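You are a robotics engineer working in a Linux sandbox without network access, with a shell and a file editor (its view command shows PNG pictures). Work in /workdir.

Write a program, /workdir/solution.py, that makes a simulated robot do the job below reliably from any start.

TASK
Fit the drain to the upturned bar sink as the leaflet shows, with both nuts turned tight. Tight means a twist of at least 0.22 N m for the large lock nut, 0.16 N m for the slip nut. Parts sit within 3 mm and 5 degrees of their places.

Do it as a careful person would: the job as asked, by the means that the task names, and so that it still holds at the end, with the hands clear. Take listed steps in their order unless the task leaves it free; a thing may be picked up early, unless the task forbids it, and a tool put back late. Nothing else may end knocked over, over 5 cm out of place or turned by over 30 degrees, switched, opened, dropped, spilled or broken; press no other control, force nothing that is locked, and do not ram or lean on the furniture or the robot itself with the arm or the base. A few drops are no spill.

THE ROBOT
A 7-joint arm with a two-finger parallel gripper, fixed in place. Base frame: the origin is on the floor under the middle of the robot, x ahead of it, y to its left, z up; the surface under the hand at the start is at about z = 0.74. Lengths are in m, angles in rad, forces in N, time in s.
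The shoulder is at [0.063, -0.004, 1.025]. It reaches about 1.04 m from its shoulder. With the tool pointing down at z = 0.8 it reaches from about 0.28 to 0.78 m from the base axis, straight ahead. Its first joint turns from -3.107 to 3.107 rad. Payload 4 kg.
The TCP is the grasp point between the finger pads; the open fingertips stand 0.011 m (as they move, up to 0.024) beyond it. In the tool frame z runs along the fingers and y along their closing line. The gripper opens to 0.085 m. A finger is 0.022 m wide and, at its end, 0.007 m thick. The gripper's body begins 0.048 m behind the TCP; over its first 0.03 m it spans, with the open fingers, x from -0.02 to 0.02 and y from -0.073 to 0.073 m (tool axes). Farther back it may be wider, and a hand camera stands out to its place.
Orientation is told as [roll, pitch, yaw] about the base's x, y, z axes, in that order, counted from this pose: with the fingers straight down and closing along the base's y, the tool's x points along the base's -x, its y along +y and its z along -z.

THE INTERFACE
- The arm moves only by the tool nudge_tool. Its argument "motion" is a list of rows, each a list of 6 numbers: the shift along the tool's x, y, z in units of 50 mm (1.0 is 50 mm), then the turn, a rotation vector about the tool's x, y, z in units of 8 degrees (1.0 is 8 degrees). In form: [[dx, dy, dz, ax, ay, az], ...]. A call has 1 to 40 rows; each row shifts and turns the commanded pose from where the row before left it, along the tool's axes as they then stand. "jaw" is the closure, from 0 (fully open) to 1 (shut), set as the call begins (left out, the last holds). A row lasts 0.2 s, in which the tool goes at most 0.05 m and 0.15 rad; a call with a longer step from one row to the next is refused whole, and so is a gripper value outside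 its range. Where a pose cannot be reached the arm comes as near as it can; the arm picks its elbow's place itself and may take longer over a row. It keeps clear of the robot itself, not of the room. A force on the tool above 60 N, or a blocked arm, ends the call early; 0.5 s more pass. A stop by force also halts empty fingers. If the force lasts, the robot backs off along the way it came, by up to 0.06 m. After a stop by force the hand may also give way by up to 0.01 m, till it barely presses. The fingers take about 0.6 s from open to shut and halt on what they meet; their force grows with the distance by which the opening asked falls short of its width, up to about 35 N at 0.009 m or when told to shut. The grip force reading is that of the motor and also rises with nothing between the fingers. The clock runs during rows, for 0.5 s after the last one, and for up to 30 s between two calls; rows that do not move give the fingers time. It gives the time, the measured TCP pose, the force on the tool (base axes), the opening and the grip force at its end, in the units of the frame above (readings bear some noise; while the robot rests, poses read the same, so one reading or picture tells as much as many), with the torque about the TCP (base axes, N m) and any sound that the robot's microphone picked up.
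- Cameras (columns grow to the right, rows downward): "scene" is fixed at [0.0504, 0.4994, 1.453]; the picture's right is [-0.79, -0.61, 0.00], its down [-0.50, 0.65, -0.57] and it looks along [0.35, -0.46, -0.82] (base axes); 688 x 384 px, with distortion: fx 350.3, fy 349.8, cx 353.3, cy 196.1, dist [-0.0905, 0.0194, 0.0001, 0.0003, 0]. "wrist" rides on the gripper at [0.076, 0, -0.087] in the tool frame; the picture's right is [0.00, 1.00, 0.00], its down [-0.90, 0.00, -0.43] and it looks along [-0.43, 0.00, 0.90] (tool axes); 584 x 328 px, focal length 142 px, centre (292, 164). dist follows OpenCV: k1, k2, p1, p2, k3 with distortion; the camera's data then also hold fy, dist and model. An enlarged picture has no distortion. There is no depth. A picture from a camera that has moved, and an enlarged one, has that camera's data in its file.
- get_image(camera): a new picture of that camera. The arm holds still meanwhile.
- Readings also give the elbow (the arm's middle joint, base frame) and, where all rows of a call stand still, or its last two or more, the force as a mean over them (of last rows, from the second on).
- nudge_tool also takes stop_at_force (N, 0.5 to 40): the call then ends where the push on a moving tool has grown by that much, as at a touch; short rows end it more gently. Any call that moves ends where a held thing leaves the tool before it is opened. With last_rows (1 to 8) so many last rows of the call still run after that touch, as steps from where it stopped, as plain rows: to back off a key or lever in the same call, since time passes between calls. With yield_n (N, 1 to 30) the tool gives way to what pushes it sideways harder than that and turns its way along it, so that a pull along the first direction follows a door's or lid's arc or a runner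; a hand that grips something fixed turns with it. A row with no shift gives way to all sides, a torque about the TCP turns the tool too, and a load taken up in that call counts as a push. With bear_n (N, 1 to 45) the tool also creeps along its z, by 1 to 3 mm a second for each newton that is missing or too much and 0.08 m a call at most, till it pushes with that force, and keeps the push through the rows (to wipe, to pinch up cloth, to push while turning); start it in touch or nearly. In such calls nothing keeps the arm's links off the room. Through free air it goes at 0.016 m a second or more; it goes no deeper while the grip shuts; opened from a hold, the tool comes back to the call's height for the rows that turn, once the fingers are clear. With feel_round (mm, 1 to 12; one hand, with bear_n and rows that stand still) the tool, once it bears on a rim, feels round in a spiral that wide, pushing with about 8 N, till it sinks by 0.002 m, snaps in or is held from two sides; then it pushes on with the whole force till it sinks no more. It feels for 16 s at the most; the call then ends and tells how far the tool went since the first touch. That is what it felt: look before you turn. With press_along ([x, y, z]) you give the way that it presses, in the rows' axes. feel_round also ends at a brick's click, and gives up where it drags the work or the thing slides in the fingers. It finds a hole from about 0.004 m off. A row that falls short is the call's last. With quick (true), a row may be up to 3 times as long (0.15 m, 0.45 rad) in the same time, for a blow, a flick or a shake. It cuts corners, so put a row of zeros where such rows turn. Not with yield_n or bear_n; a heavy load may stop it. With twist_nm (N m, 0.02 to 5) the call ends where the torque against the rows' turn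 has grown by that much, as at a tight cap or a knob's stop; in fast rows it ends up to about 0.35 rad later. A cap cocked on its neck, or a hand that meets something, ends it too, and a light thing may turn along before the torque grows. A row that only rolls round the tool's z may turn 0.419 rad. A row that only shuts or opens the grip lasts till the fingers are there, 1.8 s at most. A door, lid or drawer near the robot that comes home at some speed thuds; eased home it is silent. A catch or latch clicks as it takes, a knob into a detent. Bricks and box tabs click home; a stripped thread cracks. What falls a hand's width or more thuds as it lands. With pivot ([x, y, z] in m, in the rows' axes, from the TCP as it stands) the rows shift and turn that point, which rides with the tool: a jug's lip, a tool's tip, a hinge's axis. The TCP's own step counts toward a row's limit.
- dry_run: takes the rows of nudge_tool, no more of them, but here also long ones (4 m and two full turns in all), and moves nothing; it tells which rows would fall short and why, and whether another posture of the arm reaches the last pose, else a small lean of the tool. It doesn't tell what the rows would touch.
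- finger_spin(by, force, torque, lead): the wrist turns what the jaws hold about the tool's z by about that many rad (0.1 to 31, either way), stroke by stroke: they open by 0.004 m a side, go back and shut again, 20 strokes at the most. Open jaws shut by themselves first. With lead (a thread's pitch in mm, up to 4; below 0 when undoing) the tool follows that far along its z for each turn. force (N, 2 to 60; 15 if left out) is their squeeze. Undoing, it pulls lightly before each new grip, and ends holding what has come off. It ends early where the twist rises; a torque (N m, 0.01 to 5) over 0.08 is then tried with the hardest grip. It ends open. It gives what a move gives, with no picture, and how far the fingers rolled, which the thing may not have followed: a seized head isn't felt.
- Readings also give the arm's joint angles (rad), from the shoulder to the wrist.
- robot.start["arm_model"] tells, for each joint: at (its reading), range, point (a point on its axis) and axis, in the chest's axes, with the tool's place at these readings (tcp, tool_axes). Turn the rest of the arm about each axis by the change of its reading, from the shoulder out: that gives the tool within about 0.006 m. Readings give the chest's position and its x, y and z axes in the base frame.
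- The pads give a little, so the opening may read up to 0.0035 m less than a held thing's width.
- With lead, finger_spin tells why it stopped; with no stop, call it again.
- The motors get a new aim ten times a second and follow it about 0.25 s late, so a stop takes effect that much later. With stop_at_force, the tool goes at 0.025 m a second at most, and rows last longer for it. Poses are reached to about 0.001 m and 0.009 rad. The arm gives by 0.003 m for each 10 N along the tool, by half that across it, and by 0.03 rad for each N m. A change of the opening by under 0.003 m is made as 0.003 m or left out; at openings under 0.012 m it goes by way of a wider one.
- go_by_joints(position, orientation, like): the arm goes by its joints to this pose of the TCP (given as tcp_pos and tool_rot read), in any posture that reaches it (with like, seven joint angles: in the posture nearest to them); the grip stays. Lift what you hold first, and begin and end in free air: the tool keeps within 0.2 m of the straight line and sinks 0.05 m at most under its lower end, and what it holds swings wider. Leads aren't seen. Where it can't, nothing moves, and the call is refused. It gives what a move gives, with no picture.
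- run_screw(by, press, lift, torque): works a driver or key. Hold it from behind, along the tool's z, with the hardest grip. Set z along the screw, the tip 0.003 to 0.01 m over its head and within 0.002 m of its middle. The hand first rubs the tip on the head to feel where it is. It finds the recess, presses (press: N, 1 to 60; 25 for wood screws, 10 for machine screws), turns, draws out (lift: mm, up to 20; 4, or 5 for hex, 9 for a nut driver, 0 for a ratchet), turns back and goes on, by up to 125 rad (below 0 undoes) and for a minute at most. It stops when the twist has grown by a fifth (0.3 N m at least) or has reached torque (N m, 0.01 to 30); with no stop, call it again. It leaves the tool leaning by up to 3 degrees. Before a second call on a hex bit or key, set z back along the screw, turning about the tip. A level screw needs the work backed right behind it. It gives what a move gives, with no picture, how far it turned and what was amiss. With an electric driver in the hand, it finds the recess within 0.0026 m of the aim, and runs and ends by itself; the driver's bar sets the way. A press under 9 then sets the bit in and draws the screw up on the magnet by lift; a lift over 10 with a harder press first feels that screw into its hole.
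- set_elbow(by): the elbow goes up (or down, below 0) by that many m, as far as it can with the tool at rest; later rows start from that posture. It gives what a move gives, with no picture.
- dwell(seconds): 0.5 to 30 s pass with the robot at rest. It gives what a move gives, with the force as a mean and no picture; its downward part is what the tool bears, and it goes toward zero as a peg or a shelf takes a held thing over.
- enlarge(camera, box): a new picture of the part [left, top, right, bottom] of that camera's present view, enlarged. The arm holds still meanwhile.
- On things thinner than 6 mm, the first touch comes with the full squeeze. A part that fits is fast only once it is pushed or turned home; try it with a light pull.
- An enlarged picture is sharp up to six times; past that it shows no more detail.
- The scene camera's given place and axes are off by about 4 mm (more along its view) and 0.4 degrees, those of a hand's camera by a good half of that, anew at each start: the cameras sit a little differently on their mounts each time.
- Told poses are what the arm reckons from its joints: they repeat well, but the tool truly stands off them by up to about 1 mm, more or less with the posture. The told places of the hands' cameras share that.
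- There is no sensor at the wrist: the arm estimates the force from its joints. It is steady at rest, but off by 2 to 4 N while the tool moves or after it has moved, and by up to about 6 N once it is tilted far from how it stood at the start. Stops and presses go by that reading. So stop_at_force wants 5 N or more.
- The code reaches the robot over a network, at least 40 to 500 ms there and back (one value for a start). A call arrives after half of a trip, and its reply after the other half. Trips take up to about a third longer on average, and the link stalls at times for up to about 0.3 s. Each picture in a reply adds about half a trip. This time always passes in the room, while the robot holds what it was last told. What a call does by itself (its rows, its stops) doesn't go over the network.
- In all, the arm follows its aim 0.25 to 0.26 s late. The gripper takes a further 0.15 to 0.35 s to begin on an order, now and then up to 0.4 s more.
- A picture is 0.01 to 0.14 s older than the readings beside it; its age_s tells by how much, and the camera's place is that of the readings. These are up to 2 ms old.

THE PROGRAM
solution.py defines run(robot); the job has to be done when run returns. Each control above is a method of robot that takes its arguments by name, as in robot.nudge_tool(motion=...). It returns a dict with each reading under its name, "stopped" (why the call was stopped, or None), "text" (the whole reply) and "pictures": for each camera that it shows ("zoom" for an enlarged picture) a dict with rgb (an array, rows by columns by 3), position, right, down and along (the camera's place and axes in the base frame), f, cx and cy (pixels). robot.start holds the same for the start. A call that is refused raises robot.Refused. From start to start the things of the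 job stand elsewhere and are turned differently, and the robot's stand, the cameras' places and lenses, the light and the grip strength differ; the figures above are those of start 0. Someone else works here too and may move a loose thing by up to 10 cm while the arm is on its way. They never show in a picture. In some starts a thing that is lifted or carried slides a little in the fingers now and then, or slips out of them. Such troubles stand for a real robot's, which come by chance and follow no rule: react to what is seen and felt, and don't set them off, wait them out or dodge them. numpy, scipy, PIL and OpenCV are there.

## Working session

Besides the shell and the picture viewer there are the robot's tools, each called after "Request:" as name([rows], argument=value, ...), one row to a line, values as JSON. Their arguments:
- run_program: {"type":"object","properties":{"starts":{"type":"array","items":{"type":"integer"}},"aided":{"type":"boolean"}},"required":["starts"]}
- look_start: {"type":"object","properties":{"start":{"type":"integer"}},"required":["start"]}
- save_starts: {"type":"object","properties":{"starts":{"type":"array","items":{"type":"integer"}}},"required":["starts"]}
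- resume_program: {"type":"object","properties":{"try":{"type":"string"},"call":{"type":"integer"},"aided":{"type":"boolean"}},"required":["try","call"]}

Start 0 reads:
time: 0.0
tcp_pos: [0.3702, 0.2729, 1.1294]
tool_rot: [0.0, 0.0, 0.0]
force: [0.0, 0.0, 0.0]
moment: [0.0, 0.0, 0.0]
grip_width: 0.0851
finger_force: 0.0
joint angles: [0.696, 0.237, -0.03, 1.318, 0.007, 1.587, 2.416]
elbow: [0.1389, 0.0591, 1.4339]
chest position: [0.0, 0.0001, 1.0248]
chest axes: [[1.0, 0.0, 0.0], [0.0, 1.0, 0.0], [0.0, 0.0, 1.0]]
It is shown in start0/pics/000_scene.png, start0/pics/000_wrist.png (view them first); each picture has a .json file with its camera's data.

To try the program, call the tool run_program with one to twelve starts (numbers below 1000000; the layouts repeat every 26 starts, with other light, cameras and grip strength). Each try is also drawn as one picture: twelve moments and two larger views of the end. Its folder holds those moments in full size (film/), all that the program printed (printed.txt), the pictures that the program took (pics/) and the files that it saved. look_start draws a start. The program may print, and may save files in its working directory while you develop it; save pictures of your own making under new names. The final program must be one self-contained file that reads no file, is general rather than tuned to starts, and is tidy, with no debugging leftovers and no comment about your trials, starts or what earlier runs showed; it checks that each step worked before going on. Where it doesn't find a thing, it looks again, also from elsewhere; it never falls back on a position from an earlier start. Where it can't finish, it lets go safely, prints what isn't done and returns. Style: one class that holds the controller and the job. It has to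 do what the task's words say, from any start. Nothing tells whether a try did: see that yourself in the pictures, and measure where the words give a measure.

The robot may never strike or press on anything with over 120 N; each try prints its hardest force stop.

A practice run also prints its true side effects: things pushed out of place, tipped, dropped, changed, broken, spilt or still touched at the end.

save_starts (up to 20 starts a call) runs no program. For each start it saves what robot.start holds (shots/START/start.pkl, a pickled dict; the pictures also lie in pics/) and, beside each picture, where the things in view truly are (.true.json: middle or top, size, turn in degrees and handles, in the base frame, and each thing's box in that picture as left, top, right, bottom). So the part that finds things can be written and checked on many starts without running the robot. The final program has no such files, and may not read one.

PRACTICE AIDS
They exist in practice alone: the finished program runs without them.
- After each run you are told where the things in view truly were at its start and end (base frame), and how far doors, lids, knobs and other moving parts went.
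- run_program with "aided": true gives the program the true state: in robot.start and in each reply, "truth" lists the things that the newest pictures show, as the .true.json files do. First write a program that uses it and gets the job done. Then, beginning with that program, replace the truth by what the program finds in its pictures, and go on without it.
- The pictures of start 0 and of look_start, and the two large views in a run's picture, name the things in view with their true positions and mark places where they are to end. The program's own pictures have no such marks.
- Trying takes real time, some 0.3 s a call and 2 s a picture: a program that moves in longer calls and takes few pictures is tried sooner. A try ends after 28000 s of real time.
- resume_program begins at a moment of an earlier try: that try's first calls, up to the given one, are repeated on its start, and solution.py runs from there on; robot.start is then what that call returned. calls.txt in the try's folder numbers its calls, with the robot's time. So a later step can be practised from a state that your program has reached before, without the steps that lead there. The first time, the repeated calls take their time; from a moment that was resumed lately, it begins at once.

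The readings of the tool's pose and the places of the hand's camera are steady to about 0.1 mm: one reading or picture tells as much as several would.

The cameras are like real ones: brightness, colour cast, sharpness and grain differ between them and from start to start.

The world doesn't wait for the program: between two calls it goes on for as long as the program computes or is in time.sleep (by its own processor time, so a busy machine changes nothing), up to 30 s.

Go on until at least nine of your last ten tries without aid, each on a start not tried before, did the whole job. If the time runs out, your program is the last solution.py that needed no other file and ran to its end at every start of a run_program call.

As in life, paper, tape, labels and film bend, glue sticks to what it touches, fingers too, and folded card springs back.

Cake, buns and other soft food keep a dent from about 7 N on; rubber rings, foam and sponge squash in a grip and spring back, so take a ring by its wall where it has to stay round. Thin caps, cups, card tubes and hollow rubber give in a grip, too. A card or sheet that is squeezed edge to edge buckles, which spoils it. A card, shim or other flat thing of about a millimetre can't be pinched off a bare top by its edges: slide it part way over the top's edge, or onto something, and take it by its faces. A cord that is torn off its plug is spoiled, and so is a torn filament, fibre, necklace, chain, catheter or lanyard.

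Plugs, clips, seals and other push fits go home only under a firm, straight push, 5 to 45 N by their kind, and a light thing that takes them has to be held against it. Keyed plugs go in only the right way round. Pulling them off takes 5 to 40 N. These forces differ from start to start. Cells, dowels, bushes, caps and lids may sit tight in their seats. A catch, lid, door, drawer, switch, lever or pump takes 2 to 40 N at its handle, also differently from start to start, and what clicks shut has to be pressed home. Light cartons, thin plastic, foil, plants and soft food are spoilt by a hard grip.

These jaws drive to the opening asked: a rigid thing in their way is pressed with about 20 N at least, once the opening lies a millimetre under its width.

```bash
cd /workdir; ls -laR . | head -50; cat start0/pics/*.json; nproc; free -g; python3 -c "import cv2, scipy, numpy; print(cv2.__version__, scipy.__version__, numpy.__version__)"
```

```text
.:
total 16
drwxr-xr-x  4 agent agent 4096 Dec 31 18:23 .
drwxr-xr-x 22 root  root  4096 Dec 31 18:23 ..
drwxr-xr-x  2 agent agent 4096 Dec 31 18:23 pics
drwxr-xr-x  3 agent agent 4096 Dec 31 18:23 start0

./pics:
total 8
drwxr-xr-x 2 agent agent 4096 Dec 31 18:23 .
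drwxr-xr-x 4 agent agent 4096 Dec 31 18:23 ..

./start0:
total 12
drwxr-xr-x 3 agent agent 4096 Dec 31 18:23 .
drwxr-xr-x 4 agent agent 4096 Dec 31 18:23 ..
drwxr-xr-x 2 agent agent 4096 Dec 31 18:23 pics

./start0/pics:
total 748
drwxr-xr-x 2 agent agent   4096 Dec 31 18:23 .
drwxr-xr-x 3 agent agent   4096 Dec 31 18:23 ..
-rw-r--r-- 1 agent agent    276 Jan  1  1970 000_scene.json
-rw-r--r-- 1 agent agent 448829 Jan  1  1970 000_scene.png
-rw-r--r-- 1 agent agent    190 Jan  1  1970 000_wrist.json
-rw-r--r-- 1 agent agent 295164 Jan  1  1970 000_wrist.png
{"position": [0.0504, 0.4994, 1.453], "right": [-0.7938, -0.6082, 0.0], "down": [-0.4979, 0.6499, -0.5742], "along": [0.3492, -0.4558, -0.8187], "f": 350.3, "cx": 353.3, "cy": 196.1, "fy": 349.8, "dist": [-0.0905, 0.0194, 0.0001, 0.0003, 0], "model": "radial", "age_s": 0.038}{"position": [0.2946, 0.2731, 1.2159], "right": [-0.0002, 1.0, -0.0], "down": [0.9026, 0.0001, 0.4305], "along": [0.4305, 0.0, -0.9026], "f": 142.5, "cx": 292.0, "cy": 164.0, "age_s": 0.036}2
               total        used        free      shared  buff/cache   available
Mem:               3           0           3           0           0           3
Swap:              0           0           0
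4.12.0 1.16.1 2.3.5
```

View /workdir/start0/pics/000_scene.png

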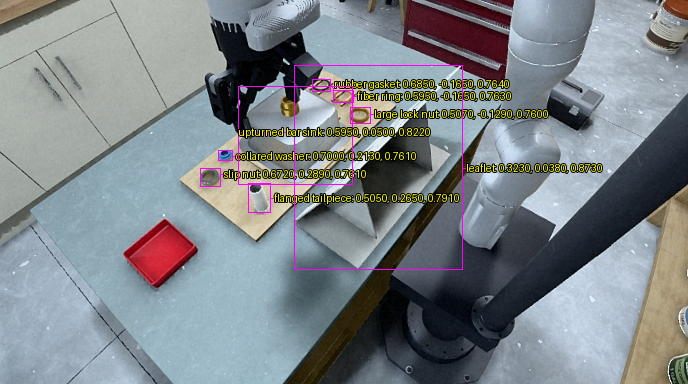

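View /workdir/start0/pics/000_wrist.png

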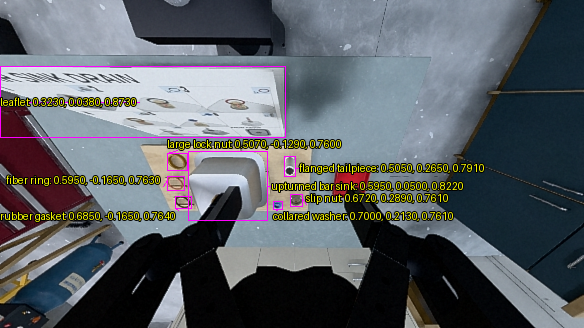

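Request:
save_starts(starts=[0,1,2,3,4,5,6,7,8,9,10,11,12])

```text
shots/0: start.pkl, pics/000_scene.true.json, pics/000_wrist.true.json
shots/1: start.pkl, pics/000_scene.true.json, pics/000_wrist.true.json
shots/2: start.pkl, pics/000_scene.true.json, pics/000_wrist.true.json
shots/3: start.pkl, pics/000_scene.true.json, pics/000_wrist.true.json
shots/4: start.pkl, pics/000_scene.true.json, pics/000_wrist.true.json
shots/5: start.pkl, pics/000_scene.true.json, pics/000_wrist.true.json
shots/6: start.pkl, pics/000_scene.true.json, pics/000_wrist.true.json
shots/7: start.pkl, pics/000_scene.true.json, pics/000_wrist.true.json
shots/8: start.pkl, pics/000_scene.true.json, pics/000_wrist.true.json
shots/9: start.pkl, pics/000_scene.true.json, pics/000_wrist.true.json
shots/10: start.pkl, pics/000_scene.true.json, pics/000_wrist.true.json
shots/11: start.pkl, pics/000_scene.true.json, pics/000_wrist.true.json
shots/12: start.pkl, pics/000_scene.true.json, pics/000_wrist.true.json
```

Request:
look_start(start=1)

```text
time: 0.0
tcp_pos: [0.2264, -0.2999, 1.1519]
tool_rot: [0.002, 0.0, 0.0]
force: [0.0, 0.0, 0.0]
moment: [0.0, 0.0, 0.0]
grip_width: 0.0853
finger_force: 0.1
joint angles: [-1.059, 0.07, 0.009, 1.447, 0.0, 1.625, -2.073]
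elbow: [0.0699, -0.028, 1.445]
chest position: [-0.0, 0.0001, 1.0248]
chest axes: [[1.0, -0.0004, 0.0], [0.0004, 1.0, 0.0], [0.0, 0.0, 1.0]]
pictures: runs/002_start1/pics/000_scene.png, runs/002_start1/pics/000_wrist.png
```

```bash
cd /workdir; cat shots/0/pics/000_scene.true.json; echo; cat shots/1/pics/000_scene.true.json; echo; python3 -c "
import pickle
d=pickle.load(open('shots/0/start.pkl','rb'))
for k,v in d.items():
    if k=='pictures':
        for c,p in v.items(): print(c,{a:(b.shape if hasattr(b,'shape') and b.ndim>1 else b) for a,b in p.items()})
    else: print(k,v)
"
```

```text
{"time_s": 0.0, "things": [{"name": "rubber gasket", "centre": [0.685, -0.165, 0.764], "size": [0.059, 0.059, 0.004], "yaw": 90.0, "tilt": 0, "foot_top_z": [0.762, 0.766], "box": [312, 79, 330, 91]}, {"name": "fiber ring", "centre": [0.595, -0.165, 0.763], "size": [0.059, 0.059, 0.002], "yaw": 90.0, "tilt": 0, "foot_top_z": [0.762, 0.764], "box": [333, 90, 353, 102]}, {"name": "collared washer", "centre": [0.7, 0.213, 0.761], "size": [0.037, 0.037, 0.014], "yaw": -73.0, "tilt": 0, "foot_top_z": [0.754, 0.768], "box": [218, 150, 232, 160]}, {"name": "flanged tailpiece", "centre": [0.505, 0.265, 0.791], "size": [0.037, 0.037, 0.075], "yaw": 90.0, "tilt": 0, "foot_top_z": [0.754, 0.829], "box": [248, 183, 270, 212]}, {"name": "large lock nut", "centre": [0.507, -0.129, 0.76], "size": [0.058, 0.058, 0.012], "yaw": 68.0, "tilt": 0, "foot_top_z": [0.754, 0.766], "box": [350, 107, 370, 123]}, {"name": "slip nut", "centre": [0.672, 0.289, 0.761], "size": [0.048, 0.048, 0.015], "yaw": -45.0, "tilt": 0, "foot_top_z": [0.754, 0.769], "box": [200, 168, 220, 186]}, {"name": "leaflet", "centre": [0.323, 0.038, 0.873], "size": [0.42, 0.193, 0.265], "yaw": 90.0, "tilt": 0, "foot_top_z": [0.74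, 1.005], "box": [294, 65, 462, 269]}, {"name": "upturned bar sink", "centre": [0.595, 0.05, 0.822], "size": [0.25, 0.25, 0.137], "yaw": 90.0, "tilt": 0, "foot_top_z": [0.754, 0.891], "box": [238, 86, 352, 184]}]}
{"time_s": 0.0, "things": [{"name": "rubber gasket", "centre": [0.515, -0.035, 0.764], "size": [0.059, 0.059, 0.004], "yaw": -90.0, "tilt": 0, "foot_top_z": [0.762, 0.766], "box": [415, 171, 435, 188]}, {"name": "fiber ring", "centre": [0.605, -0.035, 0.763], "size": [0.059, 0.059, 0.002], "yaw": -90.0, "tilt": 0, "foot_top_z": [0.762, 0.764], "box": [445, 176, 465, 193]}, {"name": "collared washer", "centre": [0.518, -0.525, 0.761], "size": [0.037, 0.037, 0.014], "yaw": 12.0, "tilt": 0, "foot_top_z": [0.754, 0.768], "box": [394, 354, 411, 373]}, {"name": "flanged tailpiece", "centre": [0.748, -0.431, 0.791], "size": [0.037, 0.037, 0.075], "yaw": 14.0, "tilt": 0, "foot_top_z": [0.754, 0.829], "box": [495, 330, 528, 349]}, {"name": "large lock nut", "centre": [0.723, -0.057, 0.76], "size": [0.058, 0.058, 0.012], "yaw": -29.0, "tilt": 0, "foot_top_z": [0.754, 0.766], "box": [484, 190, 505, 210]}, {"name": "slip nut", "centre": [0.622, -0.526, 0.761], "size": [0.048, 0.048, 0.015], "yaw": 36.0, "tilt": 0, "foot_top_z": [0.754, 0.769], "box": [437, 361, 461, 387]}]}
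stopped None
text time: 0.0
tcp_pos: [0.3702, 0.2729, 1.1294]
tool_rot: [0.0, 0.0, 0.0]
force: [0.0, 0.0, 0.0]
moment: [0.0, 0.0, 0.0]
grip_width: 0.0851
finger_force: 0.0
joint angles: [0.696, 0.237, -0.03, 1.318, 0.007, 1.587, 2.416]
elbow: [0.1389, 0.0591, 1.4339]
chest position: [0.0, 0.0001, 1.0248]
chest axes: [[1.0, 0.0, 0.0], [0.0, 1.0, 0.0], [0.0, 0.0, 1.0]]
time 0.0
tcp_pos [0.3702, 0.2729, 1.1294]
tool_rot [0.0, 0.0, 0.0]
force [0.0, 0.0, 0.0]
moment [0.0, 0.0, 0.0]
grip_width 0.0851
finger_force 0.0
joint angles [0.696, 0.237, -0.03, 1.318, 0.007, 1.587, 2.416]
elbow [0.1389, 0.0591, 1.4339]
chest position [0.0, 0.0001, 1.0248]
chest axes [[1.0, 0.0, 0.0], [0.0, 1.0, 0.0], [0.0, 0.0, 1.0]]
scene {'position': array([0.0504, 0.4994, 1.453 ]), 'right': array([-0.7938, -0.6082,  0.    ]), 'down': array([-0.4979,  0.6499, -0.5742]), 'along': array([ 0.3492, -0.4558, -0.8187]), 'f': 350.3, 'cx': 353.3, 'cy': 196.1, 'fy': 349.8, 'dist': array([-0.0905,  0.0194,  0.0001,  0.0003,  0.    ]), 'model': 'radial', 'age_s': 0.038, 'rgb': (384, 688, 3)}
wrist {'position': array([0.2946, 0.2731, 1.2159]), 'right': array([-2.e-04,  1.e+00, -0.e+00]), 'down': array([9.026e-01, 1.000e-04, 4.305e-01]), 'along': array([ 0.4305,  0.    , -0.9026]), 'f': 142.5, 'cx': 292.0, 'cy': 164.0, 'age_s': 0.036, 'rgb': (328, 584, 3)}
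arm_model {'at': [0.69691, 0.23754, -0.02967, 1.31737, 0.00716, 1.58616, 2.41606], 'range': [[-3.05433, 3.05433], [-2.19911, 2.19911], [-3.05433, 3.05433], [0.03491, 2.53073], [-3.05433, 3.05433], [-2.04204, 2.04204], [-3.05433, 3.05433]], 'point': [[0.06, 0.0, -0.1284], [0.0634, -0.0041, 0.0], [0.1055, 0.0228, 0.2045], [0.1393, 0.0593, 0.409], [0.2909, 0.2024, 0.4123], [0.3701, 0.2728, 0.414], [0.37, 0.273, 0.2466]], 'axis': [[0.0, 0.0, 1.0], [-0.6418, 0.7668, 0.0], [-0.1805, -0.1511, -0.9719], [-0.6637, 0.748, 0.007], [-0.748, -0.6635, -0.0159], [-0.6636, 0.7481, -0.0001], [-0.0004, -0.0003, 1.0]], 'slides': [False, False, False, False, False, False, False], 'tcp': [0.3701, 0.273, 0.1045], 'tool_axes': [[-1.0, -0.0001, -0.0004], [-0.0001, 1.0, 0.0003], [0.0004, 0.0003, -1.0]]}
```

Request:
save_starts(starts=[13,14,15,16,17,18,19,20,21,22,23,24,25])

```text
shots/13: start.pkl, pics/000_scene.true.json, pics/000_wrist.true.json
shots/14: start.pkl, pics/000_scene.true.json, pics/000_wrist.true.json
shots/15: start.pkl, pics/000_scene.true.json, pics/000_wrist.true.json
shots/16: start.pkl, pics/000_scene.true.json, pics/000_wrist.true.json
shots/17: start.pkl, pics/000_scene.true.json, pics/000_wrist.true.json
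shots/18: start.pkl, pics/000_scene.true.json, pics/000_wrist.true.json
shots/19: start.pkl, pics/000_scene.true.json, pics/000_wrist.true.json
shots/20: start.pkl, pics/000_scene.true.json, pics/000_wrist.true.json
shots/21: start.pkl, pics/000_scene.true.json, pics/000_wrist.true.json
shots/22: start.pkl, pics/000_scene.true.json, pics/000_wrist.true.json
shots/23: start.pkl, pics/000_scene.true.json, pics/000_wrist.true.json
shots/24: start.pkl, pics/000_scene.true.json, pics/000_wrist.true.json
shots/25: start.pkl, pics/000_scene.true.json, pics/000_wrist.true.json
```

View /workdir/runs/002_start1/pics/000_scene.png

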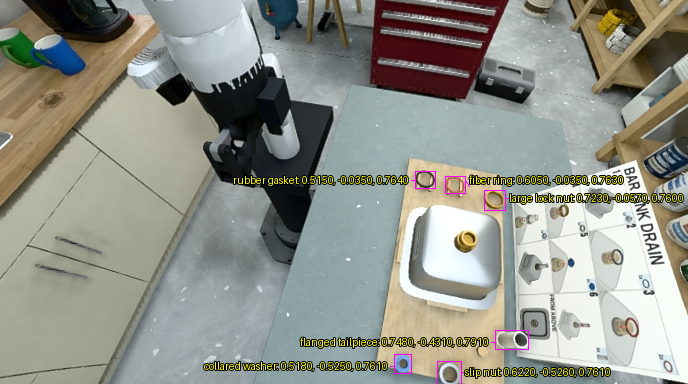

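```bash
cd /workdir; mkdir -p tmp; cat > tmp/mont.py <<'E'
import pickle, numpy as np, cv2, json
ims=[]
for s in range(26):
    d=pickle.load(open(f'shots/{s}/start.pkl','rb'))
    im=d['pictures']['scene']['rgb'][:,:,::-1].copy()
    cv2.putText(im,str(s),(10,30),0,1,(0,255,255),2)
    ims.append(im)
    th={}
    for c in('scene','wrist'):
        for t in json.load(open(f'shots/{s}/pics/000_{c}.true.json'))['things']: th[t['name']]=t
    print(s,d['tcp_pos'],np.round(d['pictures']['scene']['position'],2),d['pictures']['scene']['rgb'].shape,d['pictures']['wrist']['rgb'].shape,d['pictures']['wrist']['f'], d['chest position'])
    for n,t in sorted(th.items()): print('    ',n,t['centre'],t['size'],t['yaw'],t['foot_top_z'])
while len(ims)%9: ims.append(np.zeros_like(ims[0]))
for k in range(3):
    m=np.vstack([np.hstack(ims[k*9+r*3:k*9+r*3+3]) for r in range(3)])
    cv2.imwrite(f'tmp/m{k}.png',m)
E
python3 tmp/mont.py > tmp/layouts.txt; grep -v '^   ' tmp/layouts.txt; grep -E "sink|leaflet" tmp/layouts.txt
```

```text
0 [0.3702, 0.2729, 1.1294] [0.05 0.5  1.45] (384, 688, 3) (328, 584, 3) 142.5 [0.0, 0.0001, 1.0248]
1 [0.2264, -0.2999, 1.1519] [ 0.4  -0.5   1.45] (384, 688, 3) (328, 584, 3) 142.5 [-0.0, 0.0001, 1.0248]
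2 [0.4094, 0.0896, 1.1258] [0.05 0.65 1.45] (384, 688, 3) (328, 584, 3) 142.5 [0.0, 0.0, 1.0248]
3 [0.29, -0.3031, 1.1061] [ 0.4  -0.65  1.45] (384, 688, 3) (328, 584, 3) 142.5 [0.0001, -0.0, 1.0249]
4 [0.2766, -0.2547, 1.1464] [ 0.22 -0.5   1.45] (384, 688, 3) (328, 584, 3) 142.5 [-0.0, 0.0, 1.0248]
5 [0.3524, -0.2952, 1.1591] [0.22 0.5  1.45] (384, 688, 3) (328, 584, 3) 142.5 [0.0, -0.0001, 1.0248]
6 [0.3757, 0.0275, 1.1381] [ 0.05 -0.5   1.45] (384, 688, 3) (328, 584, 3) 142.5 [0.0001, 0.0001, 1.0246]
7 [0.3011, -0.3481, 1.0611] [ 0.4  -0.5   1.29] (384, 688, 3) (328, 584, 3) 142.5 [-0.0002, -0.0001, 1.0249]
8 [0.4465, 0.107, 1.1083] [ 0.22 -0.5   1.45] (384, 688, 3) (328, 584, 3) 142.5 [0.0, 0.0001, 1.0247]
9 [0.4176, -0.1927, 1.123] [ 0.05 -0.5   1.45] (384, 688, 3) (328, 584, 3) 142.5 [-0.0, -0.0001, 1.0249]
10 [0.3339, 0.1719, 1.1484] [0.22 0.5  1.45] (384, 688, 3) (328, 584, 3) 142.5 [0.0001, -0.0001, 1.0247]
11 [0.3746, -0.0392, 1.1603] [ 0.05 -0.5   1.45] (384, 688, 3) (328, 584, 3) 142.5 [-0.0002, -0.0, 1.0247]
12 [0.4458, -0.3109, 1.0625] [ 0.05 -0.5   1.45] (384, 688, 3) (328, 584, 3) 142.5 [0.0001, 0.0, 1.0247]
13 [0.4565, -0.0567, 1.1268] [ 0.22 -0.5   1.45] (384, 688, 3) (328, 584, 3) 142.5 [0.0002, -0.0001, 1.0249]
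14 [0.2591, -0.273, 1.1618] [ 0.4  -0.5   1.45] (384, 688, 3) (328, 584, 3) 142.5 [0.0, -0.0002, 1.025]
15 [0.3708, 0.0646, 1.1347] [ 0.05 -0.5   1.29] (384, 688, 3) (328, 584, 3) 142.5 [-0.0, 0.0001, 1.0245]
16 [0.4472, -0.1068, 1.1441] [ 0.22 -0.5   1.45] (384, 688, 3) (328, 584, 3) 142.5 [-0.0, -0.0001, 1.0247]
17 [0.4255, 0.1735, 1.1063] [ 0.22 -0.5   1.45] (384, 688, 3) (328, 584, 3) 142.5 [0.0, -0.0001, 1.0249]
18 [0.3647, -0.2801, 1.1486] [0.22 0.5  1.45] (384, 688, 3) (328, 584, 3) 142.5 [0.0001, -0.0002, 1.0247]
19 [0.4603, -0.0042, 1.0596] [ 0.4  -0.5   1.45] (384, 688, 3) (328, 584, 3) 142.5 [-0.0, 0.0001, 1.0248]
20 [0.3508, 0.1359, 1.1471] [ 0.22 -0.5   1.29] (384, 688, 3) (328, 584, 3) 142.5 [0.0, -0.0002, 1.0249]
21 [0.4504, -0.303, 1.0588] [ 0.22 -0.5   1.29] (384, 688, 3) (328, 584, 3) 142.5 [0.0, -0.0001, 1.0248]
22 [0.3756, -0.0124, 1.1534] [ 0.22 -0.5   1.29] (384, 688, 3) (328, 584, 3) 142.5 [-0.0001, -0.0, 1.0247]
23 [0.35, 0.1378, 1.1536] [ 0.22 -0.5   1.29] (384, 688, 3) (328, 584, 3) 142.5 [0.0, -0.0001, 1.0249]
24 [0.3757, 0.0211, 1.1263] [ 0.05 -0.5   1.45] (384, 688, 3) (328, 584, 3) 142.5 [0.0, 0.0, 1.0248]
25 [0.4587, -0.0347, 1.1088] [0.22 0.5  1.45] (384, 688, 3) (328, 584, 3) 142.5 [0.0, -0.0, 1.0247]
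     leaflet [0.323, 0.038, 0.873] [0.42, 0.193, 0.265] 90.0 [0.74, 1.005]
     upturned bar sink [0.595, 0.05, 0.822] [0.25, 0.25, 0.137] 90.0 [0.754, 0.891]
     leaflet [0.371, 0.078, 0.873] [0.42, 0.193, 0.265] 89.0 [0.74, 1.005]
     sink drain board [0.645, 0.1, 0.752] [0.58, 0.29, 0.024] 90.0 [0.74, 0.764]
     upturned bar sink [0.645, 0.1, 0.822] [0.25, 0.25, 0.137] 90.0 [0.754, 0.891]
     upturned bar sink [0.605, -0.2, 0.822] [0.25, 0.25, 0.137] -90.0 [0.754, 0.891]
     upturned bar sink [0.605, -0.2, 0.822] [0.25, 0.25, 0.137] -90.0 [0.754, 0.891]
     sink drain board [0.605, -0.15, 0.752] [0.58, 0.29, 0.024] -90.0 [0.74, 0.764]
     upturned bar sink [0.605, -0.15, 0.822] [0.25, 0.25, 0.137] -90.0 [0.754, 0.891]
     leaflet [0.368, 0.212, 0.873] [0.42, 0.193, 0.265] 90.0 [0.74, 1.005]
     upturned bar sink [0.645, 0.2, 0.822] [0.25, 0.25, 0.137] 90.0 [0.754, 0.891]
     upturned bar sink [0.605, -0.15, 0.822] [0.25, 0.25, 0.137] -90.0 [0.754, 0.891]
     sink drain board [0.605, -0.25, 0.752] [0.58, 0.29, 0.024] -90.0 [0.74, 0.764]
     upturned bar sink [0.605, -0.25, 0.822] [0.25, 0.25, 0.137] -90.0 [0.754, 0.891]
     upturned bar sink [0.605, -0.25, 0.822] [0.25, 0.25, 0.137] -90.0 [0.754, 0.891]
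     leaflet [0.272, -0.247, 0.873] [0.42, 0.193, 0.265] 45.0 [0.74, 1.005]
     leaflet [0.375, 0.026, 0.873] [0.42, 0.193, 0.265] 91.0 [0.74, 1.005]
     sink drain board [0.605, -0.05, 0.752] [0.58, 0.29, 0.024] -90.0 [0.74, 0.764]
     upturned bar sink [0.605, -0.05, 0.822] [0.25, 0.25, 0.137] -90.0 [0.754, 0.891]
     sink drain board [0.605, -0.15, 0.752] [0.58, 0.29, 0.024] -90.0 [0.74, 0.764]
     upturned bar sink [0.605, -0.15, 0.822] [0.25, 0.25, 0.137] -90.0 [0.754, 0.891]
     upturned bar sink [0.605, -0.2, 0.822] [0.25, 0.25, 0.137] -90.0 [0.754, 0.891]
     upturned bar sink [0.605, -0.2, 0.822] [0.25, 0.25, 0.137] -90.0 [0.754, 0.891]
     sink drain board [0.605, 0.05, 0.752] [0.58, 0.29, 0.024] -90.0 [0.74, 0.764]
     upturned bar sink [0.605, 0.05, 0.822] [0.25, 0.25, 0.137] -90.0 [0.754, 0.891]
```

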